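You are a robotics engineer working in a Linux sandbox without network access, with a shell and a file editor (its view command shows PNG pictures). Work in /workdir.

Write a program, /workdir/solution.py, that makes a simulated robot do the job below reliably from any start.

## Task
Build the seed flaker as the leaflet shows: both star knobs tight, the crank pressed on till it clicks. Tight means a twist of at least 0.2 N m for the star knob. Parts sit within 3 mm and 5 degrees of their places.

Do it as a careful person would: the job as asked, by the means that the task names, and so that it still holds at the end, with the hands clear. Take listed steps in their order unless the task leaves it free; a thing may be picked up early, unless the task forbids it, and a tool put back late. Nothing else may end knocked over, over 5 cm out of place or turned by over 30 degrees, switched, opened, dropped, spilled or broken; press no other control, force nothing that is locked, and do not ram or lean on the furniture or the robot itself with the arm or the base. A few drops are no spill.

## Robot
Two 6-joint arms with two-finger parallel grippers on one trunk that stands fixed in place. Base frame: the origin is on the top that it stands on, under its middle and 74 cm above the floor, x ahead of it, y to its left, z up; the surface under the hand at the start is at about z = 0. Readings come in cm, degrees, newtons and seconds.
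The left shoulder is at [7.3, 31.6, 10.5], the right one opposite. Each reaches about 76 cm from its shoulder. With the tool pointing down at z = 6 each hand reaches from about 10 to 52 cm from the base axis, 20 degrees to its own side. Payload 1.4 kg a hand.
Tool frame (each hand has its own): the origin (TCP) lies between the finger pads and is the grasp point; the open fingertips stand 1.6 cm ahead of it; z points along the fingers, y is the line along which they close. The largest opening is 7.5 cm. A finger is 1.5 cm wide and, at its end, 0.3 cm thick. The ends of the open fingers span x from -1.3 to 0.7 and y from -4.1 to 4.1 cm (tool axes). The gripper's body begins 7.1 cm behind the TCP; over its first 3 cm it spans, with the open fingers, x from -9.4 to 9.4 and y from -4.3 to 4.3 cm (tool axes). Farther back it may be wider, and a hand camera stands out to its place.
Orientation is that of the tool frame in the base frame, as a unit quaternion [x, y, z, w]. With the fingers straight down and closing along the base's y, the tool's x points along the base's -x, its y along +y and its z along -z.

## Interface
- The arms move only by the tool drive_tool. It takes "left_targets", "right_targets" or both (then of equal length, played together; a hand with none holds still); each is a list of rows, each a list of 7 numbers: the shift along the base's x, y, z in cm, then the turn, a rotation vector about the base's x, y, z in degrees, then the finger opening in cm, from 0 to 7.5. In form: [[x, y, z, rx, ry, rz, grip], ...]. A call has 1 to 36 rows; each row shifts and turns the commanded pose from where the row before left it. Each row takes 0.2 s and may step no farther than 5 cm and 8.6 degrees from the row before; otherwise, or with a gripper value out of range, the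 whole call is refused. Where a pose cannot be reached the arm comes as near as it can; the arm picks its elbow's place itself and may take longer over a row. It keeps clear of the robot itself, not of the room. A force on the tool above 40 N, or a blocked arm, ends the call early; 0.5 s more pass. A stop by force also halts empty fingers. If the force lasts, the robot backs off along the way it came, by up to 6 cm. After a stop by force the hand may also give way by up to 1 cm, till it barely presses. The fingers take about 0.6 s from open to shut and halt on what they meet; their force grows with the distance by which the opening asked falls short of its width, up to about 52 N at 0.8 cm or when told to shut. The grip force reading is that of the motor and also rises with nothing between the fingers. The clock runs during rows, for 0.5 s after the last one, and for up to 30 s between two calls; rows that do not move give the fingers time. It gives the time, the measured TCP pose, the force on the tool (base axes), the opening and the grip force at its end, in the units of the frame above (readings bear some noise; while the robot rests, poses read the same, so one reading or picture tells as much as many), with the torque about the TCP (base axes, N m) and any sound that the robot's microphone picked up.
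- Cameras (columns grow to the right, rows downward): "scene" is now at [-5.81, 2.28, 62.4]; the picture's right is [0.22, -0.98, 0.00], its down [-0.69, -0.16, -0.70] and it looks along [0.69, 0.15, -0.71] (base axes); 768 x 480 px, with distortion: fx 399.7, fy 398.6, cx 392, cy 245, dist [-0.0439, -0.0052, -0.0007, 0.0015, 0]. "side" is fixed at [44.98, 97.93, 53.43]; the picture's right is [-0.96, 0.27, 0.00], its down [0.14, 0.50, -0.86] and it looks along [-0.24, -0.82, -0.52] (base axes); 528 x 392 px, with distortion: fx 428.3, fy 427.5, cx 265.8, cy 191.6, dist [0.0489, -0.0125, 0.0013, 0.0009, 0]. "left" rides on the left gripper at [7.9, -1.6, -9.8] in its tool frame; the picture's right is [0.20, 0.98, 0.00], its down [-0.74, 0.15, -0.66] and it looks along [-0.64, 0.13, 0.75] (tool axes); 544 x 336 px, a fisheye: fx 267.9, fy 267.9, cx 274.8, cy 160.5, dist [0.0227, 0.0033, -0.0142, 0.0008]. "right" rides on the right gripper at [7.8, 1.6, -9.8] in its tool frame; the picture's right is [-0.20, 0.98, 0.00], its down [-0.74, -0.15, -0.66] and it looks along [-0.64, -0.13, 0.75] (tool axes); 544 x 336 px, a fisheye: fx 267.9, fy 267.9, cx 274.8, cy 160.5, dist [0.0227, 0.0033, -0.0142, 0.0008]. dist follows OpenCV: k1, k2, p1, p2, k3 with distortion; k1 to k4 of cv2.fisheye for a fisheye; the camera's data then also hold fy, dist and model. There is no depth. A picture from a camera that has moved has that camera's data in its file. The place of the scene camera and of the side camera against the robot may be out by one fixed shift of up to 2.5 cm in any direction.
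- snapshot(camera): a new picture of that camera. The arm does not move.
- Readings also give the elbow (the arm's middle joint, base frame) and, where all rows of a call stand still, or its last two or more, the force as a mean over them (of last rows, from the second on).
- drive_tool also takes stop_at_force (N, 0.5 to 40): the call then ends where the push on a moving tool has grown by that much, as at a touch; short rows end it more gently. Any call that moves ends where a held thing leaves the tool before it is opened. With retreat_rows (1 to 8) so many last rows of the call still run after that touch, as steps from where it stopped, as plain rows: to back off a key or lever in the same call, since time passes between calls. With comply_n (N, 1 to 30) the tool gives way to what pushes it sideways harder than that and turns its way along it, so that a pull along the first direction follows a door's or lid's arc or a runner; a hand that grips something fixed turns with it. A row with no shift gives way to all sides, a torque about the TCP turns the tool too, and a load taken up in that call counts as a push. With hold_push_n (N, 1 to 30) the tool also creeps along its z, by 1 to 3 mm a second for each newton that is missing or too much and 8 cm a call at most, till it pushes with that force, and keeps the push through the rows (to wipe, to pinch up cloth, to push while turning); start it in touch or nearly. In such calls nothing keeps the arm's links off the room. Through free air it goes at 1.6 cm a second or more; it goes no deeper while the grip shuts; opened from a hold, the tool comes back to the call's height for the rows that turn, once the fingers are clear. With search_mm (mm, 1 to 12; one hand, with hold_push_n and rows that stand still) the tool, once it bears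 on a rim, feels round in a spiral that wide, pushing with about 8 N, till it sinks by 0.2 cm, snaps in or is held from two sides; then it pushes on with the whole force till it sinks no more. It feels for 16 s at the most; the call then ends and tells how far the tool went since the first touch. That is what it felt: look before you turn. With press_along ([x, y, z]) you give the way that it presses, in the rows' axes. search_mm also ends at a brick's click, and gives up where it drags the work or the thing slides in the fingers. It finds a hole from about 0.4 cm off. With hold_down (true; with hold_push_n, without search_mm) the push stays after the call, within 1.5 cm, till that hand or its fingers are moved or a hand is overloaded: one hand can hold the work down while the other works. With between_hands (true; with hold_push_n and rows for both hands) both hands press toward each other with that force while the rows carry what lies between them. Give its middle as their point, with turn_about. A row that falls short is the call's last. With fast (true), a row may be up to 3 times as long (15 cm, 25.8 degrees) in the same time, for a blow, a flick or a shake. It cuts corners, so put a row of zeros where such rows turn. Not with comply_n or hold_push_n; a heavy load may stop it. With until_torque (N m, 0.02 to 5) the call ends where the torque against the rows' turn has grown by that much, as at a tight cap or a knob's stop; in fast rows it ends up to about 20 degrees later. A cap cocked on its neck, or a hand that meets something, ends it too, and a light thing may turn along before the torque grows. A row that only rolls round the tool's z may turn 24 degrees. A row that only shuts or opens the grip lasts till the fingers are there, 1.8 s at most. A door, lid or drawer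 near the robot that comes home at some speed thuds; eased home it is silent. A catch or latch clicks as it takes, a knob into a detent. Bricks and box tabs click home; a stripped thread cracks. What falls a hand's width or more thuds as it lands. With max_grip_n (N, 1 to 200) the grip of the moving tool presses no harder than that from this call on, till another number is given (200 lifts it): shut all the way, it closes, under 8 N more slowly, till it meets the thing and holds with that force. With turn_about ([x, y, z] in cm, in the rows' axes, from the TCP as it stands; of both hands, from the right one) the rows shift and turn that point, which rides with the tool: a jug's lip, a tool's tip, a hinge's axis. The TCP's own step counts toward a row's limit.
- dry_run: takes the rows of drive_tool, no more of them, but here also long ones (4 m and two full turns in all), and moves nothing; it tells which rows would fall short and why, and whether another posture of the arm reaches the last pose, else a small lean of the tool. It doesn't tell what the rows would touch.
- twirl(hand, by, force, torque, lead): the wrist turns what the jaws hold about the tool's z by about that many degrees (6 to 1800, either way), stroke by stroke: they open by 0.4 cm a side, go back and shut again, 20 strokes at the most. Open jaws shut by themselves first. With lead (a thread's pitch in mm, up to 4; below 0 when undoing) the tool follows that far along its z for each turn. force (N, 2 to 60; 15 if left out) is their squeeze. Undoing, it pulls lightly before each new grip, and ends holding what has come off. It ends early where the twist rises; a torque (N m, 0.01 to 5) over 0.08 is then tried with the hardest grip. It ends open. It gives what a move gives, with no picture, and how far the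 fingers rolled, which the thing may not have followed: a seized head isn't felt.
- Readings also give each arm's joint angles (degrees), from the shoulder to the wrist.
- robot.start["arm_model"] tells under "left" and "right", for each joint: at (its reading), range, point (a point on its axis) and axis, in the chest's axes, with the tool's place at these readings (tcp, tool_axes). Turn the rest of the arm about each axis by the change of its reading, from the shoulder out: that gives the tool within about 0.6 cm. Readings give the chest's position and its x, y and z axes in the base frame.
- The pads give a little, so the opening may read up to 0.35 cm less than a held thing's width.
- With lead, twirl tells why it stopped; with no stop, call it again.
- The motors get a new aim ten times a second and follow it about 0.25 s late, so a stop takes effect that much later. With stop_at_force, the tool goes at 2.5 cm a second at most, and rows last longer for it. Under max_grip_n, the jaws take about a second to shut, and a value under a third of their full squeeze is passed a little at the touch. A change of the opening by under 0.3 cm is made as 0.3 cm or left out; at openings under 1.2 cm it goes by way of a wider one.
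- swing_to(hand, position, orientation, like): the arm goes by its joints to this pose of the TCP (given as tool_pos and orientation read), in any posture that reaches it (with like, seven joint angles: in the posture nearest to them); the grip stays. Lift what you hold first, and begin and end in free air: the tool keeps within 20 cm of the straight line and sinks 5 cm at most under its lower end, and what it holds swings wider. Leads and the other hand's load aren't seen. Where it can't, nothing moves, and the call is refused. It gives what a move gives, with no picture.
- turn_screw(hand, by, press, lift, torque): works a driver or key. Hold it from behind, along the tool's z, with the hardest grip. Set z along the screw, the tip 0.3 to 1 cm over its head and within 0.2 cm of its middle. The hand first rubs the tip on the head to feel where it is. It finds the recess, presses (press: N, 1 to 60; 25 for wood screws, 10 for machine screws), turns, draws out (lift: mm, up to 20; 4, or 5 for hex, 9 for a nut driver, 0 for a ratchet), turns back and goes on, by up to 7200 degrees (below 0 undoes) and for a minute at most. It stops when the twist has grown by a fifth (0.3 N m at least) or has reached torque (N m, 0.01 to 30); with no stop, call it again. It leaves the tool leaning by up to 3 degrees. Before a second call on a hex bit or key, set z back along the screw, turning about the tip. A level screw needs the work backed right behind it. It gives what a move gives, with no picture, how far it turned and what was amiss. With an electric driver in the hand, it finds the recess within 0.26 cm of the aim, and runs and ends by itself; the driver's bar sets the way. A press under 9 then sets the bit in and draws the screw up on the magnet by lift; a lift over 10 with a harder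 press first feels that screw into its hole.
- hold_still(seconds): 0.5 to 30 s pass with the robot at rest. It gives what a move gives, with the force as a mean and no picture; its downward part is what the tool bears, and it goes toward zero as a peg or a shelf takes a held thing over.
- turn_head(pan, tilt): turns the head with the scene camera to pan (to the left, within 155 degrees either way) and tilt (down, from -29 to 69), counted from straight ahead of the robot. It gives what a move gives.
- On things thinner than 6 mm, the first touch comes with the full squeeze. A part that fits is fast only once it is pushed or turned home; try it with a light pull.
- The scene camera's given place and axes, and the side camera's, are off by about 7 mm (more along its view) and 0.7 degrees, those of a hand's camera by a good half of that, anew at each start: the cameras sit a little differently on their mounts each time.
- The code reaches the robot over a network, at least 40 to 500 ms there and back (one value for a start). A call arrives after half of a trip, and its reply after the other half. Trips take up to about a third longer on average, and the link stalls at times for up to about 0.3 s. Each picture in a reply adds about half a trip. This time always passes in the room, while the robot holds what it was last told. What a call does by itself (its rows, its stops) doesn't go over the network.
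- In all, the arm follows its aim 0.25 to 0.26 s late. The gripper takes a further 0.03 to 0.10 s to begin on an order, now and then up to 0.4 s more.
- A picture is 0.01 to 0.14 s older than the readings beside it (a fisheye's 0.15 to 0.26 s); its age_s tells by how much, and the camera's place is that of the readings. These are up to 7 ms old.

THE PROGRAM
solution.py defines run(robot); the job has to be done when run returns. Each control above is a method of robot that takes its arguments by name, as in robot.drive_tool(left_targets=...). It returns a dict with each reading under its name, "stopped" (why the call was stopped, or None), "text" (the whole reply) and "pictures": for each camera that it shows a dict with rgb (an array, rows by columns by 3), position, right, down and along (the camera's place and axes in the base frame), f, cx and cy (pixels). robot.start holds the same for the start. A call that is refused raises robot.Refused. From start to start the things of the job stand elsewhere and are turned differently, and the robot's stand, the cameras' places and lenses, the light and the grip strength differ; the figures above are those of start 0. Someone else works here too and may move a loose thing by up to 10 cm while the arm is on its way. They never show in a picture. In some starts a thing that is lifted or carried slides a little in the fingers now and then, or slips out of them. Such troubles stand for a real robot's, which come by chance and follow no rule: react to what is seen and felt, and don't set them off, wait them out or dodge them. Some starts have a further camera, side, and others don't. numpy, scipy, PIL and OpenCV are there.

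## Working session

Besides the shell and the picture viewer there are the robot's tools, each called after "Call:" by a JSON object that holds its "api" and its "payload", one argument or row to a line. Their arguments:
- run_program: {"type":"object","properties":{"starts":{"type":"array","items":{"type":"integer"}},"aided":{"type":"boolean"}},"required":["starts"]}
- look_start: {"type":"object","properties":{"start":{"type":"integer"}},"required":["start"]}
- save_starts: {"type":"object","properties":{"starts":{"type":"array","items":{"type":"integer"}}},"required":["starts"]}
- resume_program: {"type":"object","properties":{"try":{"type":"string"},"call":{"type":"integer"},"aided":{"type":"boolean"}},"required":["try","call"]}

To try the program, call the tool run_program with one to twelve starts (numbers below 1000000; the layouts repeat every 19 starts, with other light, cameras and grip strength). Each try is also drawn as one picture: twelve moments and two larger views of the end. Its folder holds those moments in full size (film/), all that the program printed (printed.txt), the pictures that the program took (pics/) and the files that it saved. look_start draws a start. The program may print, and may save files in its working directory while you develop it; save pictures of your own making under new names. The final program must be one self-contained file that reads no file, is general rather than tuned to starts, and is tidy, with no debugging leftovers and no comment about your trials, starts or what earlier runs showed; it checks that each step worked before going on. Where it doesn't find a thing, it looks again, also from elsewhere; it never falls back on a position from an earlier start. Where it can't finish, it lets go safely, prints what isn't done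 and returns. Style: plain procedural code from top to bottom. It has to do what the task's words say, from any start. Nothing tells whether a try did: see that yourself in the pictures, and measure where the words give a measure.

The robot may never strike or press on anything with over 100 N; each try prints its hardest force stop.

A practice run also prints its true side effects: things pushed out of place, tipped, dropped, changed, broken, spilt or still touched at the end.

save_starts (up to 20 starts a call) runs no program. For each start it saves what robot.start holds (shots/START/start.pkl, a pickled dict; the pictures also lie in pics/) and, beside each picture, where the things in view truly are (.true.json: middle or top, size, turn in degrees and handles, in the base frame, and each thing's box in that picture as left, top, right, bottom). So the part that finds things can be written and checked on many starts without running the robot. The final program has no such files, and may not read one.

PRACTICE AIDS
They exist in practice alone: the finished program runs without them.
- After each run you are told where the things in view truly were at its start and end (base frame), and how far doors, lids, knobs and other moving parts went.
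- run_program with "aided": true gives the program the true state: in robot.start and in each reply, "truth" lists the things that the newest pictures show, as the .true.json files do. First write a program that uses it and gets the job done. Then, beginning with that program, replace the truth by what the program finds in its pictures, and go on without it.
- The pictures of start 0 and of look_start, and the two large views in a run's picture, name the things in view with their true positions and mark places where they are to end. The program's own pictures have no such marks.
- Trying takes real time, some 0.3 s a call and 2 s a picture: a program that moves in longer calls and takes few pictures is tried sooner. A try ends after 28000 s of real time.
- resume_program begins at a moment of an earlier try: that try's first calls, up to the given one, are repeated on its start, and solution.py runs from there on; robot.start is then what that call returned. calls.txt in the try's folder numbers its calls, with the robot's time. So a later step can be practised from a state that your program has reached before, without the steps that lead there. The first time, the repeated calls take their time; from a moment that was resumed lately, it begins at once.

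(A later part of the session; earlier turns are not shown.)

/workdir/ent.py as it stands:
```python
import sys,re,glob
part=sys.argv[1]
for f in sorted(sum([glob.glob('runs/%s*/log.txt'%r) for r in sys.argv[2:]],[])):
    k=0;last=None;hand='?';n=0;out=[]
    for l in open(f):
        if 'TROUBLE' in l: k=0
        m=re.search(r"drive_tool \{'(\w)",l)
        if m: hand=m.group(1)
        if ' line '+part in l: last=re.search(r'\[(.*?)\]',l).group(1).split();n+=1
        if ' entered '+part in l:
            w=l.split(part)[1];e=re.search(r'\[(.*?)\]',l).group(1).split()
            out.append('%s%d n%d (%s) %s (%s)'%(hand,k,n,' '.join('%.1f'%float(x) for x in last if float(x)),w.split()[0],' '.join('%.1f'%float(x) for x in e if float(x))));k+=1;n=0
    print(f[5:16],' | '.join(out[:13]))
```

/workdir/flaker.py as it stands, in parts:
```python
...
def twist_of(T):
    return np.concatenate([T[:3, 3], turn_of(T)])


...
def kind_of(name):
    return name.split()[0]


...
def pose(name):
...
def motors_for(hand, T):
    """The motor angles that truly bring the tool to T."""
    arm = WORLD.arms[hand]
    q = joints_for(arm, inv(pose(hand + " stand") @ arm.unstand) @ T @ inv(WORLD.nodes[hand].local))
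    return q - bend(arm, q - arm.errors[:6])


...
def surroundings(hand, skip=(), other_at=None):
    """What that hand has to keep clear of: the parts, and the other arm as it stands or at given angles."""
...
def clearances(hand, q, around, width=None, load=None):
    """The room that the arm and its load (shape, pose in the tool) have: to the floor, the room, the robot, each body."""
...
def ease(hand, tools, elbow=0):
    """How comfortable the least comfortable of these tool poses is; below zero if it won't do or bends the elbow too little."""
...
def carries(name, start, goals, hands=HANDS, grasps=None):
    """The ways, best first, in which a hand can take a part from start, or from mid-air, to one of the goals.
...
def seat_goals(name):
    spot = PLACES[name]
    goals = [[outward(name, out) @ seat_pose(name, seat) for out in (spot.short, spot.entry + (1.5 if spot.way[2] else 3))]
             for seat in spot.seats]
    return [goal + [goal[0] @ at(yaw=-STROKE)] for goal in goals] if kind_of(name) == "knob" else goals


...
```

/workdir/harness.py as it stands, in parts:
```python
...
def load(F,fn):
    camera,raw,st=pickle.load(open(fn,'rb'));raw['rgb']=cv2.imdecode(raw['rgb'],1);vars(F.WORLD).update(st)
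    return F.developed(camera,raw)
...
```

Call:
{"api": "run_program", "payload": {
  "starts": [33,34,35,36,37,38]
}}

```text
start 33: the simulator could not run this start; take another

start 34: the simulator could not run this start; take another

start 35: the program ran to its end; ended at 2067 s after 764 calls; force stops 0; side effects: none; picture: runs/042_start35/film.png
truly, at the start (base frame, cm): flaker foot middle [38.7, 21.9, 1.3], turned -102.0 degrees; flaker side middle [44.3, 45.9, 7.0], turned -91.0 degrees; guard panel middle [41.9, 55.7, 3.4], turned -91.0 degrees; bearing block middle [32.8, 44.6, 1.9], turned -91.0 degrees; bearing block middle [26.8, 44.6, 1.9], turned -91.0 degrees; flaker side middle [44.2, 39.4, 7.0], turned 89.0 degrees; guard panel middle [47.4, 55.7, 3.4], turned -91.0 degrees; bearing block middle [32.7, 38.8, 1.9], turned -91.0 degrees; bearing block middle [26.7, 38.8, 1.9], turned -91.0 degrees; long roller middle [26.5, -4.4, 2.0], turned 0.0 degrees; short roller middle [33.2, -3.0, 2.0], turned 0.0 degrees; flaker top middle [30.4, 55.1, 1.9], turned -91.0 degrees; seed hopper middle [46.0, -22.5, 3.9], turned -90.0 degrees; hopper lid middle [34.8, -22.0, 2.1], turned -90.0 degrees; flake drawer middle [44.4, -11.0, 2.2], turned -90.0 degrees; star knob middle [26.0, -17.5, 1.2], turned -90.0 degrees
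truly, at the end (base frame, cm): flaker foot middle [30.2, 18.1, 1.3], turned -74.0 degrees; flaker side middle [29.1, 21.9, 7.6], turned -74.0 degrees; guard panel middle [33.9, 19.2, 9.4], turned 106.0 degrees; bearing block middle [27.5, 21.5, 11.0], turned -74.0 degrees; bearing block middle [29.8, 13.8, 10.9], turned -74.0 degrees; flaker side middle [31.4, 14.2, 7.6], turned 106.0 degrees; guard panel middle [26.5, 17.1, 9.4], turned 106.0 degrees; bearing block middle [30.6, 22.4, 10.9], turned -74.0 degrees; bearing block middle [33.0, 14.7, 10.9], turned -74.0 degrees; long roller middle [29.0, 16.4, 9.0], turned -164.0 degrees; short roller middle [31.8, 18.5, 9.0], turned 17.0 degrees; flaker top middle [30.3, 18.0, 13.0], turned -74.0 degrees; seed hopper middle [30.4, 18.0, 16.2], turned -45.0 degrees; hopper lid middle [30.4, 18.0, 20.7], turned -74.0 degrees; flake drawer middle [29.1, 17.9, 4.4], turned -74.0 degrees; star knob middle [29.1, 21.9, 14.3], turned -16.0 degrees
764 calls, wall 2941 cpu 234

start 36: the program ran to its end; ended at 1934 s after 747 calls; force stops 0; side effects: none; picture: runs/042_start36/film.png
truly, at the start (base frame, cm): flaker foot middle [39.1, 31.0, 1.3], turned -102.0 degrees; flaker side middle [44.5, 55.5, 7.0], turned -90.0 degrees; guard panel middle [42.0, 65.2, 3.4], turned -90.0 degrees; bearing block middle [33.0, 54.0, 1.9], turned -90.0 degrees; bearing block middle [27.0, 54.0, 1.9], turned -90.0 degrees; flaker side middle [44.5, 49.0, 7.0], turned 90.0 degrees; guard panel middle [47.5, 65.2, 3.4], turned -90.0 degrees; bearing block middle [33.0, 48.2, 1.9], turned -90.0 degrees; bearing block middle [27.0, 48.2, 1.9], turned -90.0 degrees; long roller middle [26.5, 5.6, 2.0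], turned 0.0 degrees; short roller middle [33.2, 7.0, 2.0], turned 0.0 degrees; flaker top middle [30.5, 64.5, 1.9], turned -90.0 degrees; seed hopper middle [47.6, -15.3, 3.9], turned 63.0 degrees; hopper lid middle [34.8, -12.0, 2.1], turned -90.0 degrees; flake drawer middle [44.4, -1.0, 2.2], turned -90.0 degrees; star knob middle [26.0, -7.5, 1.2], turned -90.0 degrees
truly, at the end (base frame, cm): flaker foot middle [33.8, 29.1, 1.3], turned -52.0 degrees; flaker side middle [31.3, 32.2, 7.6], turned -52.0 degrees; guard panel middle [36.9, 31.4, 9.4], turned 128.0 degrees; bearing block middle [30.0, 31.2, 10.9], turned -52.0 degrees; bearing block middle [35.0, 24.8, 10.9], turned -52.0 degrees; flaker side middle [36.3, 25.9, 7.6], turned 128.0 degrees; guard panel middle [30.7, 26.7, 9.4], turned 128.0 degrees; bearing block middle [32.7, 33.2, 10.9], turned -53.0 degrees; bearing block middle [37.6, 26.9, 10.9], turned -52.0 degrees; long roller middle [33.4, 26.9, 9.0], turned -142.0 degrees; short roller middle [35.1, 30.1, 9.0], turned 38.0 degrees; flaker top middle [33.9, 29.1, 13.0], turned -52.0 degrees; seed hopper middle [33.8, 29.1, 16.2], turned 131.0 degrees; hopper lid middle [33.7, 29.1, 20.7], turned -23.0 degrees; flake drawer middle [33.0, 28.4, 4.4], turned -52.0 degrees; star knob middle [31.3, 32.2, 14.3], turned -74.0 degrees
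747 calls, wall 2810 cpu 349

start 37: the program ran to its end; ended at 2216 s after 935 calls; force stops 0; side effects: none; picture: runs/042_start37/film.png
truly, at the start (base frame, cm): flaker foot middle [36.4, 24.3, 1.3], turned -70.0 degrees; flaker side middle [38.7, 48.6, 7.0], turned -91.0 degrees; guard panel middle [36.4, 58.4, 3.4], turned -91.0 degrees; bearing block middle [27.2, 47.4, 1.9], turned -91.0 degrees; bearing block middle [21.2, 47.5, 1.9], turned -91.0 degrees; flaker side middle [38.6, 42.1, 7.0], turned 89.0 degrees; guard panel middle [41.9, 58.3, 3.4], turned -91.0 degrees; bearing block middle [27.1, 41.6, 1.9], turned -91.0 degrees; bearing block middle [21.1, 41.7, 1.9], turned -91.0 degrees; long roller middle [21.5, 0.6, 2.0], turned 0.0 degrees; short roller middle [28.2, 2.0, 2.0], turned 0.0 degrees; flaker top middle [24.9, 57.9, 1.9], turned -91.0 degrees; seed hopper middle [41.0, -17.5, 3.9], turned -90.0 degrees; hopper lid middle [29.8, -17.0, 2.1], turned -90.0 degrees; flake drawer middle [39.4, -6.0, 2.2], turned -90.0 degrees; star knob middle [21.0, -12.5, 1.2], turned -90.0 degrees
truly, at the end (base frame, cm): flaker foot middle [34.6, 23.8, 1.3], turned -63.0 degrees; flaker side middle [32.8, 27.3, 7.6], turned -64.0 degrees; guard panel middle [38.1, 25.5, 9.4], turned 117.0 degrees; bearing block middle [31.3, 26.6, 10.9], turned -64.0 degrees; bearing block middle [35.0, 19.5, 10.9], turned -64.0 degrees; flaker side middle [36.5, 20.3, 7.6], turned 116.0 degrees; guard panel middle [31.1, 22.1, 9.4], turned 117.0 degrees; bearing block middle [34.3, 28.0, 10.9], turned -64.0 degrees; bearing block middle [37.9, 21.0, 10.9], turned -64.0 degrees; long roller middle [33.8, 21.8, 9.0], turned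 -153.0 degrees; short roller middle [36.1, 24.5, 9.0], turned 27.0 degrees; flaker top middle [34.6, 23.8, 13.0], turned -63.0 degrees; seed hopper middle [34.7, 23.8, 16.2], turned -66.0 degrees; hopper lid middle [34.8, 23.8, 20.7], turned -34.0 degrees; flake drawer middle [33.6, 23.3, 4.4], turned -64.0 degrees; star knob middle [32.8, 27.3, 14.3], turned 171.0 degrees
935 calls, wall 3388 cpu 218

start 38: the program ran to its end; ended at 2140 s after 813 calls; force stops 0; side effects: none; picture: runs/042_start38/film.png
truly, at the start (base frame, cm): flaker foot middle [40.7, 20.4, 1.3], turned 85.0 degrees; flaker side middle [44.5, 45.5, 7.0], turned -90.0 degrees; guard panel middle [42.0, 55.2, 3.4], turned -90.0 degrees; bearing block middle [33.0, 44.0, 1.9], turned -90.0 degrees; bearing block middle [27.0, 44.0, 1.9], turned -90.0 degrees; flaker side middle [44.5, 39.0, 7.0], turned 90.0 degrees; guard panel middle [47.5, 55.2, 3.4], turned -90.0 degrees; bearing block middle [33.0, 38.2, 1.9], turned -90.0 degrees; bearing block middle [27.0, 38.2, 1.9], turned -90.0 degrees; long roller middle [26.5, -4.4, 2.0], turned 0.0 degrees; short roller middle [33.2, -3.0, 2.0], turned 0.0 degrees; flaker top middle [30.5, 54.5, 1.9], turned -90.0 degrees; seed hopper middle [49.7, -21.7, 3.9], turned -171.0 degrees; hopper lid middle [34.8, -22.0, 2.1], turned -90.0 degrees; flake drawer middle [44.4, -11.0, 2.2], turned -90.0 degrees; star knob middle [26.0, -17.5, 1.2], turned -90.0 degrees
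truly, at the end (base frame, cm): flaker foot middle [29.1, 16.9, 1.3], turned -78.0 degrees; flaker side middle [28.2, 20.9, 7.6], turned -78.0 degrees; guard panel middle [32.8, 17.7, 9.4], turned 102.0 degrees; bearing block middle [28.3, 12.6, 10.9], turned -78.0 degrees; bearing block middle [26.6, 20.5, 10.9], turned -78.0 degrees; flaker side middle [29.9, 12.9, 7.6], turned 102.0 degrees; guard panel middle [25.3, 16.1, 9.4], turned 102.0 degrees; bearing block middle [31.5, 13.3, 10.9], turned -78.0 degrees; bearing block middle [29.8, 21.2, 10.9], turned -78.0 degrees; long roller middle [27.7, 15.3, 9.0], turned -168.0 degrees; short roller middle [30.7, 17.2, 9.0], turned 12.0 degrees; flaker top middle [29.0, 16.9, 13.0], turned -78.0 degrees; seed hopper middle [29.1, 16.8, 16.2], turned -125.0 degrees; hopper lid middle [29.2, 16.8, 20.7], turned -79.0 degrees; flake drawer middle [28.0, 16.6, 4.4], turned -78.0 degrees; star knob middle [29.9, 12.9, 14.3], turned 34.0 degrees
813 calls, wall 3042 cpu 291
```

```bash
cd /workdir; cat tr; ./tr 042; for r in runs/042*; do echo $r $(grep -h " entered " $r/log.txt | awk '{print $3}' | uniq -c | awk '$1>1{printf "%s:%s ", $2,$1}') "| twists" $(grep -B3 "CHECK knob\|seated knob" $r/log.txt >/dev/null; awk '/ twist /{t=$NF} /CHECK knob/{printf "%s ",t}' $r/log.txt) "| click" $(grep -c "snap\|click" $r/log.txt); done; python3 ent.py hopper 042; python3 ent.py crank 042; python3 ent.py drawer 042
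```

```text
#!/bin/bash
for d in /workdir/runs/$1_start*; do echo "== ${d##*start}: $(grep -h "TROUBLE\|CHECK" $d/log.txt | grep -v "CHECK t[0-9]" | cut -c1-130 | awk '$2=="CHECK"{n=$1-p;p=$1;lim=($3=="knob")?150:(($3=="crank"||$3=="hopper"||$3=="drawer"||$3=="survey"||$3=="slide_foot")?55:36); if(n>lim) printf "[%s %s %d calls to %d] ",$3,$4,n,$1; next}{printf "%s; ",$0}' | sed 's/TROUBLE //g;s/an arm was stopped while//g')"; done
== 35: 
== 36: [survey  66 calls to 66] 114 the side 2 has slipped; 307 the panel 2 lies where no hand can take it; [panel 2 42 calls to 349] 
== 37: 526 the knob 1 doesn't get tight; [knob 1 264 calls to 563] [knob 2 202 calls to 765] 767 the crank isn't where it was; [crank  71 calls to 836] 
== 38: [survey  59 calls to 59] [side 1 44 calls to 136] 256 the block 3 isn't where it was; 807 the left arm finds no clear way; 
runs/042_start35 side:2 block:4 panel:2 knob:2 | twists 0.49 0.41 | click 1
runs/042_start36 side:2 block:4 panel:2 knob:2 | twists 0.63 0.36 | click 1
runs/042_start37 side:2 block:4 panel:2 knob:2 crank:3 hopper:3 | twists 0.54 0.34 | click 1
runs/042_start38 side:3 block:4 panel:2 knob:2 drawer:2 | twists 0.34 0.34 | click 1
042_start35 l0 n7 (0.5 0.6) 0.71 (0.3 0.5)
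042_start36 l0 n4 (-0.3 -0.5) 0.67 (0.7 -0.3)
042_start37 l0 n7 (0.3 -0.4) 0.06 (0.0 0.3) | l1 n2 (-0.1 0.1) 0.03 (1.0 1.1) | l2 n2 (-0.4 -0.2) 0.59 (0.3 -0.4)
042_start38 l0 n3 (0.1 0.1) 0.58 (0.6 -0.2)
042_start35 l0 n5 (0.0 0.2) 0.48 (-0.0 0.1)
042_start36 l0 n4 (0.1 0.2) 0.65 (0.1 0.8)
042_start37 l0 n4 (0.2 0.2) -0.05 (-0.1 1.2) | l1 n3 (0.0 0.4) 0.01 (0.0 0.9) | l2 n2 (0.3 -0.3) 0.72 (0.6 -0.0)
042_start38 l0 n2 (-0.1 0.3) 0.46 (-0.1 -0.2)
042_start35 r0 n4 (0.2 -0.6) 0.89 (-0.3 -0.6)
042_start36 l0 n1 (-0.6 0.3) 0.74 (-0.2 -0.2)
042_start37 l0 n1 (-0.2 0.2) 0.67 (0.4 -0.8)
042_start38 r0 n4 (0.2 -0.2) 0.08 (1.9 -2.0) | r1 n4 (-0.0 0.0) 0.75 (-0.2 1.1)
```

View /workdir/runs/042_start37/film.png

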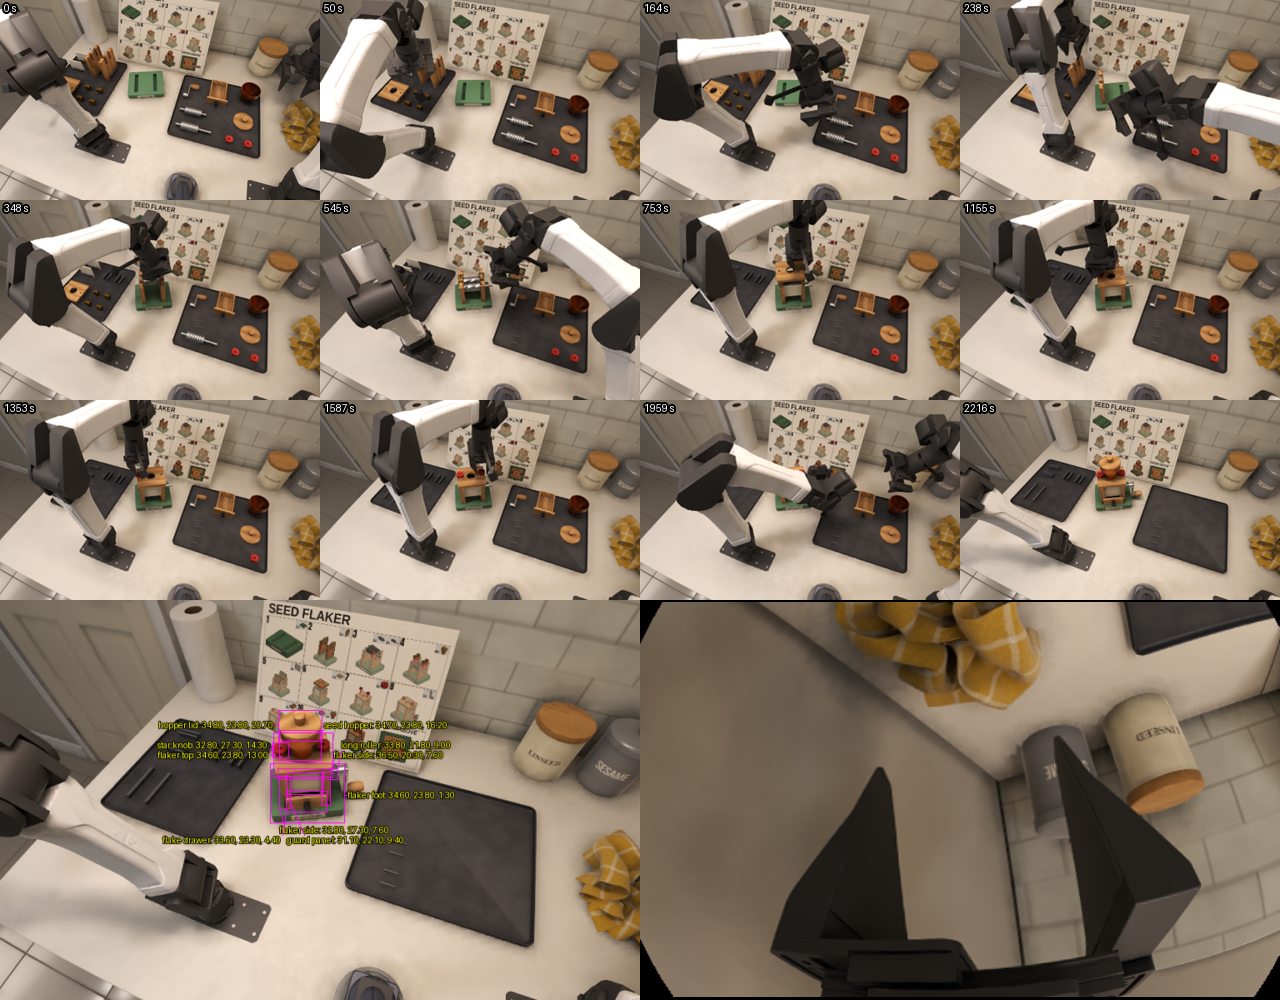

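```bash
cd /workdir && awk '$1>=295 && $1<=765' runs/042_start37/log.txt | grep " stroke \| twist \|TROUBLE\|CHECK\| pull \|seated\|entered" | cut -c1-110 | awk '{printf "%s | ", $0} NR%3==0{print ""}' | sed 's/stroke/s/g; s/the torque against the turn//g' | cut -c1-260
```

```text
299 seated top [np.True_, np.True_] [ 0.04 -0.06  0.06  0.21 -0.1  -0.03] [ 0.06 -0.1   0.08  0.21 -0.1  -0.02 | 299 CHECK top | 317 entered knob 1 0.27 [-0.22  1.17  0.  ] [0.4  0.48 0.5  5.7  5.22 7.11] | 
319 pull 0.10729686987763108 | 325 s 0 0.54 [0.09, -0.26, 0.05] None | 330 s 1 0.51 [0.03, 0.08, 0.07] None | 
334 s 2 0.48 [0.1, -0.04, 0.05] None | 338 s 3 0.45 [0.02, -0.02, 0.05] None | 342 s 4 0.42 [0.17, -0.21, 0.06] None | 
347 s 5 0.39 [0.15, -0.27, 0.03] None | 351 s 6 0.36 [0.06, -0.15, 0.02] None | 355 s 7 0.33 [0.04, 0.02, 0.1] None | 
359 s 8 0.29 [0.08, -0.16, 0.05] None | 363 s 9 0.26 [0.12, -0.2, 0.03] None | 368 s 10 0.20 [0.08, -0.09, 0.03] None | 
372 s 11 0.17 [0.14, -0.14, 0.06] None | 376 s 12 0.14 [0.14, -0.15, 0.04] None | 380 s 13 0.11 [0.12, -0.14, 0.06] None | 
384 s 14 0.08 [0.12, -0.11, 0.05] None | 389 s 15 0.05 [0.12, -0.16, 0.08] None | 393 s 16 0.02 [0.05, -0.09, 0.05] None | 
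397 s 17 0.00 [0.08, -0.13, 0.06] None | 401 s 18 0.00 [0.1, 0.1, 0.21] None | 405 s 19 0.00 [0.18, -0.14, 0.6] None | 
410 s 20 0.00 [0.04, -0.06, 0.06] stopped in row 10 (left hand): the held thing left the tool; the comman | 411 twist -58 -0.04 | 412 twist -62 -0.04 | 
413 twist -66 -0.02 | 414 twist -70 0.00 | 415 twist -74 -0.01 | 
416 twist -78 -0.05 | 417 twist -82 -0.01 | 418 twist -86 -0.02 | 
419 twist -90 -0.02 | 420 twist -94 0.00 | 421 twist -98 -0.03 | 
422 twist -102 -0.03 | 423 twist -106 -0.02 | 424 twist -110 0.02 | 
428 s 21 0.00 [-0.03, 0.0, -0.03] stopped in row 16 (left hand): the held thing left the tool; the comman | 429 twist -102 -0.01 | 430 twist -106 -0.04 | 
431 twist -110 -0.01 | 432 twist -114 0.02 | 436 s 22 0.00 [0.19, -0.15, 0.62] None | 
440 s 23 0.00 [-0.05, 0.02, 0.49] None | 444 s 24 0.00 [-0.1, 0.08, 0.36] None | 449 s 25 0.00 [0.18, -0.28, 0.77] None | 
453 s 26 0.00 [0.18, -0.27, 0.77] None | 457 s 27 0.00 [0.12, -0.19, 0.81] None | 461 s 28 0.00 [0.05, 0.01, -0.02] stopped in row 13 (left hand): the held thing left the tool; the comman | 
462 twist -79 0.01 | 463 twist -83 -0.08 | 464 twist -87 -0.04 | 
465 twist -91 -0.03 | 466 twist -95 -0.04 | 467 twist -99 0.01 | 
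468 twist -103 -0.02 | 469 twist -107 0.01 | 470 twist -111 0.00 | 
474 s 29 0.00 [0.32, -0.29, 0.65] None | 479 s 30 0.00 [0.04, 0.05, -0.03] stopped in row 15 (left hand): the held thing left the tool; the comman | 480 twist -91 -0.05 | 
481 twist -95 0.02 | 482 twist -99 -0.03 | 483 twist -103 0.02 | 
484 twist -107 -0.02 | 485 twist -111 -0.04 | 489 s 31 0.00 [0.05, -0.04, 0.04] stopped in row 14 (left hand): the held thing left the tool; the comman | 
490 twist -86 0.00 | 491 twist -90 -0.06 | 492 twist -94 -0.01 | 
493 twist -98 -0.01 | 494 twist -102 -0.03 | 495 twist -106 -0.01 | 
496 twist -110 -0.03 | 500 s 32 0.00 [0.08, 0.06, 0.0] stopped in row 14 (left hand): the held thing left the tool; the commande | 501 twist -90 0.04 | 
502 twist -94 0.01 | 503 twist -98 -0.02 | 504 twist -102 -0.01 | 
505 twist -106 -0.05 | 506 twist -110 -0.05 | 510 s 33 0.00 [0.05, 0.04, 0.05] stopped in row 14 (left hand): the held thing left the tool; the command | 
511 twist -86 -0.04 | 512 twist -90 -0.03 | 513 twist -94 -0.05 | 
514 twist -98 -0.02 | 515 twist -102 -0.03 | 516 twist -106 -0.02 | 
517 twist -110 -0.05 | 521 s 34 0.00 [0.21, -0.23, 0.65] None | 526 s 35 0.00 [0.15, -0.09, 0.57] None | 
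526 TROUBLE the knob 1 doesn't get tight | 526 CHECK t526 | 540 s 0 0.03 [0.01, 0.04, 0.01] stopped in row 14 (left hand): the held thing left the tool; the commande | 
541 twist -86 -0.02 | 542 twist -90 0.01 | 543 twist -94 -0.01 | 
544 twist -98 -0.01 | 545 twist -102 0.01 | 546 twist -106 0.03 | 
547 twist -110 -0.01 | 552 s 1 0.00 [-0.01, 0.19, 0.15] None | 556 s 2 0.00 [0.05, 0.08, -0.21] stopped in row 4 (left hand): the torque grew by the amount asked; the c | 
557 twist -7 0.25 | 558 twist -8 0.44 | 559 twist -10 0.54 | 
563 seated knob 1 [np.True_, None] [-0.   -0.08 -0.    0.06  0.04 -0.  ] [ 0.03 -0.08  0.02  0.06  0.04 -0.  ] | 563 CHECK knob 1 | 596 entered knob 2 0.15 [-0.27  0.02  0.  ] [0.54 0.46 0.48 5.24 5.52 7.01] | 
598 pull 0.10987292100489429 | 604 s 0 0.50 [0.0, -0.12, 0.07] None | 609 s 1 0.49 [0.05, -0.04, 0.06] None | 
613 s 2 0.46 [0.02, 0.07, 0.07] None | 617 s 3 0.43 [0.06, 0.0, 0.07] None | 621 s 4 0.39 [0.02, -0.5, 0.07] None | 
626 s 5 0.30 [0.03, 0.06, 0.08] None | 630 s 6 0.27 [0.0, -0.36, 0.03] None | 634 s 7 0.24 [-0.01, -0.29, 0.07] None | 
638 s 8 0.21 [-0.02, -0.14, 0.09] None | 642 s 9 0.18 [-0.05, 0.08, 0.08] None | 647 s 10 0.18 [-0.11, 0.28, 0.03] None | 
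651 s 11 0.15 [-0.03, 0.07, 0.05] None | 655 s 12 0.12 [0.02, -0.11, 0.07] None | 659 s 13 0.09 [0.03, 0.17, 0.04] None | 
663 s 14 0.06 [0.03, 0.12, 0.1] None | 668 s 15 0.04 [-0.06, 0.2, 0.05] None | 672 s 16 0.01 [-0.01, -0.04, 0.11] None | 
676 s 17 0.00 [-0.14, 0.19, -0.11] stopped in row 6 (left hand): the torque grew by the amount asked; the | 677 twist -20 0.05 | 678 twist -24 0.03 | 
679 twist -28 0.12 | 680 twist -32 0.06 | 681 twist -36 0.08 | 
682 twist -40 0.06 | 683 twist -44 0.08 | 684 twist -48 0.18 | 
685 twist -49 0.08 | 686 twist -53 0.08 | 687 twist -57 0.09 | 
688 twist -61 0.08 | 689 twist -65 0.11 | 690 twist -69 0.08 | 
691 twist -73 0.06 | 692 twist -77 0.06 | 693 twist -81 0.11 | 
694 twist -85 0.07 | 695 twist -89 0.09 | 696 twist -93 0.07 | 
697 twist -97 0.07 | 698 twist -101 0.09 | 699 twist -105 0.08 | 
700 twist -109 0.09 | 701 twist -113 0.10 | 705 s 18 0.00 [0.08, -0.12, 0.22] None | 
709 s 19 0.00 [-0.06, 0.09, -0.08] stopped in row 4 (left hand): the torque grew by the amount asked; the | 710 twist -9 0.11 | 711 twist -13 0.20 | 
712 twist -14 0.12 | 713 twist -18 0.17 | 714 twist -20 0.13 | 
715 twist -21 0.20 | 716 twist -23 0.15 | 717 twist -24 0.10 | 
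718 twist -28 0.20 | 719 twist -30 0.15 | 720 twist -31 0.20 | 
721 twist -33 0.17 | 722 twist -34 0.18 | 723 twist -36 0.18 | 
724 twist -37 0.21 | 725 twist -39 0.19 | 726 twist -40 0.17 | 
727 twist -42 0.21 | 728 twist -43 0.18 | 729 twist -45 0.20 | 
730 twist -46 0.21 | 731 twist -48 0.24 | 732 twist -49 0.17 | 
733 twist -51 0.23 | 734 twist -52 0.28 | 735 twist -54 0.23 | 
736 twist -55 0.26 | 737 twist -57 0.23 | 738 twist -58 0.22 | 
739 twist -60 0.28 | 740 twist -61 0.29 | 741 twist -63 0.28 | 
742 twist -64 0.27 | 743 twist -66 0.20 | 744 twist -67 0.26 | 
745 twist -69 0.25 | 746 twist -70 0.21 | 747 twist -72 0.24 | 
748 twist -73 0.30 | 749 twist -75 0.24 | 750 twist -76 0.24 | 
751 twist -78 0.29 | 752 twist -79 0.22 | 753 twist -81 0.27 | 
754 twist -82 0.26 | 755 twist -84 0.30 | 756 twist -85 0.23 | 
757 twist -87 0.26 | 758 twist -88 0.29 | 759 twist -90 0.30 | 
760 twist -91 0.34 | 761 twist -93 0.34 | 765 seated knob 2 [np.True_, None] [-0.03 -0.   -0.02  0.05  0.05  0.  ] [-0.05 -0.    0.    0.05  0.05  0.  ] | 
765 CHECK knob 2 | 
```

```bash
cd /workdir && grep -h "heard" runs/04[12]*/log.txt | sed 's/.*heard/heard/' | sort | uniq -c; ./lg 042_start38 800 813 | grep -v ' [lr][0-9]*} .*) $' | cut -c1-170; echo; ./lg 042_start36 296 322 | cut -c1-200 | head -50
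```

```text
      1 heard': 'snap', 'stops so far': 1}
     11 heard': 'snap'}

800 pic left |top q0.89 c0.80 s6 a5 |hopper q0.79 c0.88 s6 a21 |lid q0.73 c0.98 s1 a31 
800 saw {'top': True, 'foot': None, 'side 1': None, 'side 2': None, 'hopper': True, 'lid': True}
801 pic right |side 2 q0.83 c0.60 s2 a4 |top q0.83 c0.48 s1 a19 |side 1 q0.96 c0.60 s0 a4 |hopper q0.73 c0.82 s3 a26 |lid q0.81 c0.88 s3 a26 
801 saw {'foot': None, 'side 2': True, 'top': True, 'side 1': True, 'hopper': True, 'lid': True}
801 line lid 0.20 [0.55 0.39 0. ] [0.55 0.66 0.3 ] [1. 1. 1. 1. 1. 1.]
802 entered lid 0.66 [-0.32 -0.48 0. ] [ 0.22 0.26 0.2 2.14 2.11 11.32]
803 home lid 0.11 [-0.43 0.79 0. ]
806 pic left |lid q0.64 c0.98 s3 a33 |lid wide q0.65 c0.98 s1 a33 
806 saw {'top': None, 'foot': None, 'side 1': None, 'side 2': None, 'hopper': None, 'lid': True}
807 pic right |side 2 q0.79 c0.60 s1 a4 |top q0.84 c0.48 s0 a20 |side 1 q0.95 c0.60 s0 a4 |hopper q0.72 c0.87 s2 a22 |lid q0.75 c0.94 s3 a25 
807 saw {'foot': None, 'side 2': True, 'top': True, 'side 1': True, 'hopper': True, 'lid': True}
807 seated lid [Y, Y] [ 0.04 -0.06 0.06 0.14 -0.12 0. ] [ 0.05 -0.04 0.06 0.14 -0.12 0. ]
807 CHECK lid
807 TIME wall 3026 robot 2703 cpu 288
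807 TROUBLE the left arm finds no clear way
807 CHECK t807
809 arrived 0.4
811 arrived 0.5
812 arrived 0.3
813 arrived 0.3
813 CHECK clear_away
813 TIME wall 3042 robot 2716 cpu 291


296 pic left |side 1 q0.62 c0.60 s0 a36 |side 1 wide q0.66 c0.60 s3 a36 |side 2 q0.78 c0.52 s1 a43 |panel 1 q0.72 c0.43 s0 a13 
296 saw {'foot': None, 'side 1': True, 'side 2': True, 'panel 1': True}
297 pic right |side 2 q0.80 c0.65 s1 a19 |side 1 q0.66 c0.60 s0 a22 |side 1 wide q0.68 c0.60 s0 a22 |panel 1 q0.79 c0.42 s1 a13 
297 saw {'foot': None, 'side 2': True, 'side 1': True, 'panel 1': True}
297 line panel 1 0.08 [-0.67 0.76 0. ] [0.78 0.27 1.03] [1. 1. 1. 1. 1. 1.]
298 l9} t=860 ([36.55, 31.85, 17.86], [0.4, -1.1, -0.3], 0.31) 
298 line panel 1 0.29 [ 0.85 -1.76 0. ] [1.82 0.29 1.55] [ True True True True True True]
299 l9} t=863 ([36.65, 32.04, 17.56], [-0.8, -1.0, 0.4], 0.31) 
299 line panel 1 0.00 [ 0.03 -0.45 0. ] [0.53 0.16 0.38] [ True False False False True True]
300 l9} t=865 ([36.6, 32.22, 17.76], [-0.8, -0.4, -0.2], 0.31) 
300 line panel 1 0.21 [-1.34 0.84 0. ] [1.34 0.39 1.27] [ True True True True True True]
301 l9} t=867 ([36.66, 32.09, 17.71], [-0.2, 0.1, 0.4], 0.31) 
301 line panel 1 0.15 [-0.21 0.25 0. ] [0.37 0.15 0.5 ] [ True True True True True True]
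302 l6} t=869 ([36.78, 32.04, 17.11], [-0.4, 0.0, 1.5], 0.31) 
302 entered panel 1 0.44 [ 0.8 -0.29 0. ] [0.37 0.33 0.35 2.21 2.37 2.02]
303 l16} t=873 ([36.61, 32.08, 11.54], [1.8, -0.3, 5.0], 0.31) 
303 home panel 1 -0.01 [0.35 0.04 0. ]
304 l1} t=874 ([36.56, 32.11, 11.36], [2.3, 0.2, 1.2], 1.52) 
305 l5} t=876 ([36.66, 32.23, 14.25], [-3.4, -1.7, -3.3], 1.52) 
306 pic left |side 1 q0.69 c0.87 s1 a53 |side 1 wide q0.69 c0.87 s1 a54 |side 2 q0.76 c0.60 s1 a38 |panel 1 q0.91 c0.33 s2 a9 
306 saw {'foot': None, 'side 1': True, 'side 2': True, 'panel 1': True}
307 pic right |side 2 q0.75 c0.74 s0 a19 |side 1 q0.67 c0.60 s0 a23 |side 1 wide q0.66 c0.60 s0 a22 
307 saw {'foot': None, 'side 2': True, 'side 1': True, 'panel 1': None}
307 seated panel 1 [Y, None] [-0.02 -0.01 -0.06 0.08 -0.03 0.06] [-0.02 0.01 0.02 0.08 -0.03 -0.01]
307 CHECK panel 1
307 TIME wall 1112 robot 806 cpu 269
307 TROUBLE the panel 2 lies where no hand can take it
307 CHECK t307
308 l7} t=879 ([36.81, 32.41, 17.07], [-2.0, -1.4, -1.4], 1.52) 
309 r30} t=885 ([25.78, -38.6, 19.64], [2.4, 0.0, 0.9], 7.5) 
309 arrived 0.4
310 l36} t=894 ([-10.49, 66.99, 17.55], [-0.9, 3.0, 1.7], 1.52) 
311 l2} t=895 ([-10.49, 66.98, 17.55], [-1.3, 3.5, 1.1], 1.52) 
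311 arrived 0.6
312 l22} t=900 ([30.87, 65.82, 12.27], [-0.8, -3.8, -1.6], 7.48) 
312 arrived 0.4
313 pic left |top q0.90 c0.80 s9 a8 |foot q0.62 c0.65 s10 a11 |side 1 q0.77 c0.94 s1 a9 |side 2 q0.58 c0.87 s2 a13 |short roller q0.86 c0.64 s0 a4 |panel 1 q0.80 c0.44 s2 a5 |block 1 q0.35 c0.91 s2 a1
314 l24} t=906 ([50.4, 49.78, 17.58], [-4.6, -1.1, -2.2], 7.48) 
314 arrived 0.3
315 pic left |top q0.80 c0.58 s3 a37 |panel 2 q0.81 c0.59 s0 a19 |panel 2 q0.80 c0.59 s3 a12 
315 look for panel 2 [50.56 68.33 0. ] 2 1.2344285387046727 [48.91 66.28 0.42 0.01 -0.01 89.95]
316 l10} t=910 ([39.01, 63.59, 14.27], [-1.6, -2.7, -0.8], 7.48) 
316 arrived 0.5
317 pic left |top q0.88 c0.89 s3 a12 
318 l16} t=915 ([41.63, 67.5, 14.4], [-3.4, -4.5, -2.1], 7.48) 
318 arrived 0.5
319 pic left |top q0.90 c0.92 s0 a12 |foot q0.74 c0.75 s5 a17 |side 1 q0.60 c0.78 s1 a12 |side 2 q0.61 c0.65 s0 a7 |short roller q0.83 c0.71 s0 a5 |crank q0.67 c0.42 s0 a4 |block 1 q0.59 c0.97 s0 a13 
319 look for panel 2 [48.65 66.02 0. ] 2 1.4535769048630625 [48.89 66.34 0.4 0.01 -0.13 90.14] |panel 2 q0.75 c0.54 s0 a12 |panel 2 q0.80 c0.59 s5 a12 |panel 2 q0.81 c0.59 s1 a18 |panel 2 q0.65 c0.58 
319 look for panel 2 [48.65 66.02 0. ] 2 1.7403798025053674 [48.91 66.39 0.4 0.29 -0.63 90.19] |panel 2 q0.80 c0.41 s2 a16 |panel 2 q0.28 c0.62 s5 a13 BAD |panel 2 wide q0.80 c0.24 s11 a15 |panel 2 q0
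```

```bash
cd /workdir && cat > t22.py <<'E'
import pickle,sys,numpy as np,flaker as F,time
np.set_printoptions(precision=2,suppress=True,linewidth=170)
n,st=pickle.load(open(sys.argv[1],'rb'));vars(F.WORLD).update(st);W=F.WORLD
name=sys.argv[2];hand=sys.argv[3];W.found.add(name)
print(F.twist_of(F.pose(name)),W.arms[hand].points[0],[(t.T[:2,3],t.half) for t in W.trays])
ar=F.surroundings(hand,[name],[]);names=sorted(W.found-{name})
for g in F.GRASPS[F.kind_of(name)]:
    t=F.pose(name)@g.T;q=F.motors_for(hand,t);c=F.clearances(hand,q,ar,g.width+g.spare)
    print(q.round(),F.motors_for(hand,F.at(z=5)@t)[2].round(),'%.2f'%F.ease(hand,[t,F.at(z=5)@t]),c[:3],names[c[3:].argmin()],c[3:].min().round(2))
print([(h,g.cost,i) for h,g,i in F.carries(name,F.pose(name),F.seat_goals(name))])
E
python3 t22.py runs/042_start36/ck_t307.pkl "panel 2" left; ./lg 042_start36 319 335 | grep -v ' [lr][0-9]*} .*) $' | cut -c1-120 | tail -12
```

```text
[ 53.35  70.18   0.6   81.55 -45.01 -45.  ] [ 5.99 30.    6.41] [(array([38.75, 59.25]), array([15.5, 14.3])), (array([38.25, -1.25]), array([15.5, 16.8]))]
[-42.  57. 123. -88.  73. -89.] 126.0 -1.00 [-4.79  4.5   4.5 ] top -3.17
[-47.  57. 121. -86.  58. -89.] 124.0 -1.00 [-4.73  4.5   4.5 ] top -2.69
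[-51.  58. 117. -83.  44. -90.] 120.0 5.22 [-4.65  4.5   4.5 ] top -2.29
[-54.  59. 111. -78.  31. -90.] 114.0 6.22 [-4.52  4.5   4.5 ] top -2.51
[-46.  57. 121. -88.  89.  91.] 125.0 -1.00 [-4.95  3.63  4.5 ] top -3.0
[-41.  57. 123. -89. 104.  91.] 126.0 -1.00 [-5.    1.41  4.5 ] top -2.44
[-36.  57. 122. -89. 119.  91.] 126.0 -1.00 [-5.04 -0.72  4.5 ] top -1.31
[-32.  58. 120. -87. 133.  91.] 123.0 -1.00 [-5.08 -2.7   4.5 ] top 0.68
[-44.  57. 122. -88.  71. -89.] 126.0 -1.00 [-4.78  4.5   4.5 ] top -3.11
[-48.  57. 120. -86.  57. -89.] 123.0 -1.00 [-4.71  4.5   4.5 ] top -3.1
[-52.  58. 116. -82.  43. -90.] 119.0 5.39 [-4.62  4.5   4.5 ] top -2.32
[-56.  60. 110. -77.  29. -91.] 113.0 6.43 [-4.48  4.5   4.5 ] top -3.0
[-47.  58. 121. -87.  88.  91.] 124.0 -1.00 [-4.94  4.27  4.5 ] top -3.12
[-43.  57. 122. -89. 102.  91.] 126.0 -1.00 [-4.99  2.05  4.5 ] top -2.73
[-38.  57. 122. -89. 117.  91.] 125.0 -1.00 [-5.03 -0.08  4.5 ] top -1.93
[-33.  58. 120. -87. 132.  91.] 123.0 -1.00 [-5.07 -2.06  4.5 ] top -0.24
[-40.  57. 124. -89.  75. -89.] 127.0 -1.00 [-4.8   4.39  4.5 ] top -2.76
[-45.  57. 122. -87.  60. -89.] 125.0 -1.00 [-4.75  4.37  4.5 ] top -2.28
[-49.  58. 118. -84.  46. -90.] 121.0 5.06 [-4.67  4.25  4.5 ] top -2.28
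[-53.  59. 113. -79.  32. -90.] 116.0 6.02 [-4.55  4.15  4.5 ] top -2.31
[-44.  57. 122. -89.  91.  91.] 126.0 -1.00 [-4.97  2.99  4.5 ] top -2.45
[-39.  57. 123. -90. 106.  91.] 127.0 -1.00 [-5.01  0.77  4.5 ] top -1.76
[-34.  57. 123. -89. 121.  91.] 126.0 -1.00 [-5.05 -1.36  4.5 ] top -0.27
[-30.  58. 120. -87. 135.  91.] 123.0 -1.00 [-5.08 -3.34  4.5 ] top 1.6
[]
328 arrived 0.6
329 pic left |side 1 q0.67 c0.60 s1 a39 |side 1 wide q0.67 c0.60 s1 a39 |panel 2 q0.79 c0.60 s1 a13 |side 2 q0.67 c0.89 
329 saw {'foot': None, 'side 1': True, 'panel 2': True, 'side 2': True}
330 arrived 0.5
331 pic right |foot q0.75 c0.55 s1 a12 |side 2 q0.70 c0.94 s3 a19 |side 2 wide q0.77 c0.96 s1 a19 |side 1 q0.63 c0.85 s0
331 saw {'foot': True, 'side 2': True, 'side 1': True, 'panel 2': True}
332 arrived 0.9
334 pic left |side 1 q0.64 c0.60 s2 a44 |side 1 wide q0.64 c0.60 s1 a44 |panel 2 q0.80 c0.60 s0 a13 |side 2 q0.63 c0.87 
334 saw {'foot': None, 'side 1': True, 'panel 2': True, 'side 2': True}
335 pic right |foot q0.71 c0.68 s3 a14 |side 2 q0.75 c0.98 s7 a39 |side 1 q0.62 c0.90 s0 a24 |side 1 wide q0.62 c0.90 s0
335 saw {'foot': True, 'side 2': True, 'side 1': True, 'panel 2': True}
335 line panel 2 0.35 [1.3 1.07 0. ] [1.3 1.42 0.5 ] [1. 1. 1. 1. 1. 1.]
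```

```bash
cd /workdir && ./lg 042_start36 0 66 | grep "look for\|label\|tray" | cut -c1-330; grep -n "def search" -A62 src/40_vision.py
```

```text
4 tray [ 0.66 39.5 60. 0. -1. ]
4 tray [ 0.86 38.25 -1. 0. -1. ] |foot q0.91 c0.89 s1 a34 |knob 1 q0.86 c0.96 s0 a11 |knob 2 q0.87 c0.96 s0 a12 |hopper q0.87 c0.88 s0 a21 |top q0.92 c0.92 s0 a24 |drawer q0.85 c0.95 s0 a19 |lid q0.85 c0.97 s0 a19 
20 tray [ 0.7 38.75 59.25 0. -1. ]
20 tray [ 0.87 38.25 -1.25 0. -1. ] |side 1 q0.85 c0.93 s0 a28 |side 1 q0.79 c0.82 s1 a12 |side 1 q0.62 c0.93 s2 a21 |side 1 wide q0.87 c0.76 s10 a37 |side 1 q0.28 c0.53 s3 a30 BAD |side 1 wide q0.52 c0.66 s2 a34 BAD |side 1 q0.29 c0.98 s4 a63 BAD |side 1 wide
20 label -14.367838202658158 {'foot': 6, 'knob 1': 3, 'knob 2': 2, 'hopper': 3, 'side 1': 0, 'side 2': 0, 'top': 4, 'drawer': 2, 'lid': 3, 'block 1': 0, 'block 2': 0, 'block 3': 0, 'block 4': 0, 'long roller': 0, 'short roller': 0, 'crank': 0, 'panel 1': 0, 'p
24 look for block 4 [28. 54.99 0. ] 4 False False
27 look for block 4 [28. 54.99 0. ] 4 False False |block 4 q0.64 c0.83 s1 a19 |block 4 wide q0.63 c0.78 s1 a18 |block 4 q0.63 c0.80 s0 a20 |block 4 wide q0.67 c0.82 s1 a19 |block 4 q0.56 c0.38 s2 a22 |block 4 wide q0.70 c0.52 s5 a20 
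27 look for block 4 [28. 54.99 0. ] 4 1.1169613852296305 [28.19 55.38 0.47 5.6 -3.62 92.9 ]
31 look for block 4 [27.98 55. 0. ] 4 0.9923372003538988 [28.23 55.3 0.42 -0.06 -0.11 88.27] |block 4 q0.80 c0.65 s0 a31 |block 4 q0.52 c0.73 s4 a20 BAD |block 4 wide q0.59 c0.75 s1 a20 |block 4 q0.50 c0.46 s1 a15 BAD |block 4 wide q0.70 c0.58 s5 a19 |block 4 
31 look for block 4 [27.98 55. 0. ] 4 2.54067350723691 [28.14 55.32 0.5 7.84 -1.45 92.59] |block 4 q0.77 c0.70 s0 a27 |block 4 q0.59 c0.80 s3 a20 |block 4 wide q0.66 c0.86 s1 a19 |block 4 q0.49 c0.40 s1 a22 BAD |block 4 wide q0.69 c0.52 s5 a21 |block 4 q0.59 c
31 look for block 4 [27.98 55. 0. ] 33 2.7091619885400875 [ 28.29 55.36 0.41 3.55 0.96 -87.49] |block 4 q0.76 c0.70 s0 a26 |block 4 q0.59 c0.80 s3 a20 |block 4 wide q0.67 c0.83 s1 a19 |block 4 q0.50 c0.40 s1 a22 BAD |block 4 wide q0.67 c0.52 s4 a21 |block 4 q0
31 look for block 4 [27.98 55. 0. ] 33 2.69695390888554 [ 28.3 55.37 0.42 3.92 0.79 -87.05]
35 look for panel 2 [29.18 46.8 0. ] 2 False False
37 look for panel 2 [29.18 46.8 0. ] 2 False False
37 look for panel 2 [29.18 46.8 0. ] 2 False False
37 look for panel 2 [29.18 46.8 0. ] 33 False False
41 look for panel 2 [35.25 -3.36 0. ] 2 False False
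43 look for panel 2 [35.25 -3.36 0. ] 2 False False
43 look for panel 2 [35.25 -3.36 0. ] 2 False False
43 look for panel 2 [35.25 -3.36 0. ] 33 False False
48 look for panel 2 [35.25 58.42 0. ] 2 False False
50 look for panel 2 [35.25 58.42 0. ] 2 0.6440717919883863 [ 54.14 70.63 0.6 81.13 -46.25 -46.26]
54 look for panel 2 [51.29 68.84 0. ] 2 1.8109251086225688 [ 53.32 70.23 0.6 81.53 -45.04 -45.03] |panel 2 q0.80 c0.92 s0 a5 |panel 2 q0.70 c0.92 s0 a6 |panel 2 q0.69 c0.92 s0 a5 
54 look for panel 2 [51.29 68.84 0. ] 2 1.955729595065759 [ 48.28 67.06 0.91 58.86 102.9 85.43] |panel 2 q0.81 c0.73 s0 a7 |panel 2 q0.81 c0.86 s0 a7 |panel 2 q0.75 c0.86 s0 a7 
54 look for panel 2 [51.29 68.84 0. ] 33 2.0615196145567376 [ 54.06 70.65 0.5 81.63 -41.74 -49.42] |panel 2 q0.73 c0.92 s0 a7 |panel 2 q0.74 c0.92 s0 a7 |panel 2 q0.80 c0.92 s0 a7 
54 look for panel 2 [51.29 68.84 0. ] 2 1.8277161317013282 [ 53.32 70.22 0.6 81.53 -45.05 -45.03]
448:def search(pictures, name, places, rests=None, lean=RESTING):
449-    """Looks for a part over these places, as laid out or resting in these ways, and starts it afresh if it is there.
450-
451-    lean tells how far it may be from resting just so.
452-    """
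453-    WORLD.found.discard(name)
454-    rests = rests or shape_of(name)["laid_out"]
455-    for part in WORLD.found:
456-        shape = shape_of(part)
457-        local = apply(inv(pose(part)), places + middle_of(part)[2] * UP) - shape["middle"]
458-        places = places[(np.abs(local) > np.ptp(shape["points"], axis=0) / 2 + 0.7).any(1)]
459-    hopes = []
460-    for picture in pictures:
461-        for T in placings(picture, name, places, rests):
462-            set_resting(name, T, lean + SLIDING * 0.5)
463-            merit, fit = evidence(picture, name)
464-            if merit > 0:
465-                seen = pose(picture.eye) @ fit.T
466-                hopes.append((merit, laid_flat(seen, T) if lean is RESTING else seen, picture))
467-    best, best_merit, tried = None, 0.5, []
468-    for merit, T, source in sorted(hopes, key=lambda hope: -hope[0]):
469-        if (len(tried) > min(4 + 2 * len(rests), 20) or any(norm(twist_of(inv(T) @ before) / (1, 1, 1, 15, 15, 15)) < 0.4 for before in tried)
470-                or any(gap(shape_of(name), T, shape_of(part), pose(part)) < -3 * lean[2] or
471-                       norm(apply(T, shape_of(name)["middle"]) - middle_of(part)) < 2.2 for part in WORLD.found)):
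472-            continue
473-        tried.append(T)
474-        set_resting(name, T, lean + SLIDING * 0.3)
475-        merit += sum(evidence(picture, name)[0] for picture in pictures if picture is not source)
476-        if merit > best_merit:
477-            best, best_merit = (T, source), merit
478-    if best is None:
479-        return False
480-    set_resting(name, best[0], lean + SLIDING * 0.4)
481-    WORLD.found.add(name)
482-    for picture in sorted(pictures, key=lambda picture: picture is not best[1]):
483-        track(picture, name)
484-    return best_merit
485-
486-
487-def label_side(picture):
488-    """Above zero if the picture shows the foot's label at its front or none at its back, else below."""
489-    T, eye, vote = pose("foot"), pose(picture.eye), 0
490-    for s in (-1, 1):
491-        points = apply(T, corners(np.linspace(-2.4, 2.4, 9), [s * 6.55], (0.95, 1.3, 1.65)))
492-        uv = to_pixels(picture.lens, apply(inv(eye), points))
493-        shown = in_view(picture.lens, uv) & unhidden(points, eye[:3, 3], screens(picture))
494-        if shown.any():
495-            area = cv2.contourArea(cv2.convexHull(uv[shown].astype(np.float32)))
496-            green = look_up(colour_map(picture, "green")[None], uv[shown], 0).mean()
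497-            vote += s * (green - 0.5) * np.sqrt(area)
498-    return vote
499-
500-
501-def stripe_vote(picture, name, T):
502-    """From 1 if the picture shows the part's telltale stripe where the pose T would have it, to -1 if it shows none."""
503-    body, points, flank, normal = TELLTALES[kind_of(name)]
504-    camera, across = pose(picture.eye), corners([0], np.arange(-8, 9) * flank / 5, [0])
505-    eye = apply(inv(T), camera[:3, 3])
506-    uv = to_pixels(picture.lens, apply(inv(camera) @ T, points[:, None] + across))
507-    shown = (in_view(picture.lens, uv).all(1) & (norm(uv[:, 0] - uv[:, 5], axis=1) > 2.5) & ~behind(body, points, eye, 0)
508-             & unhidden(apply(T, points), camera[:3, 3], screens(picture, name)))
509-    if shown.sum() < 3:
510-        return 0
```

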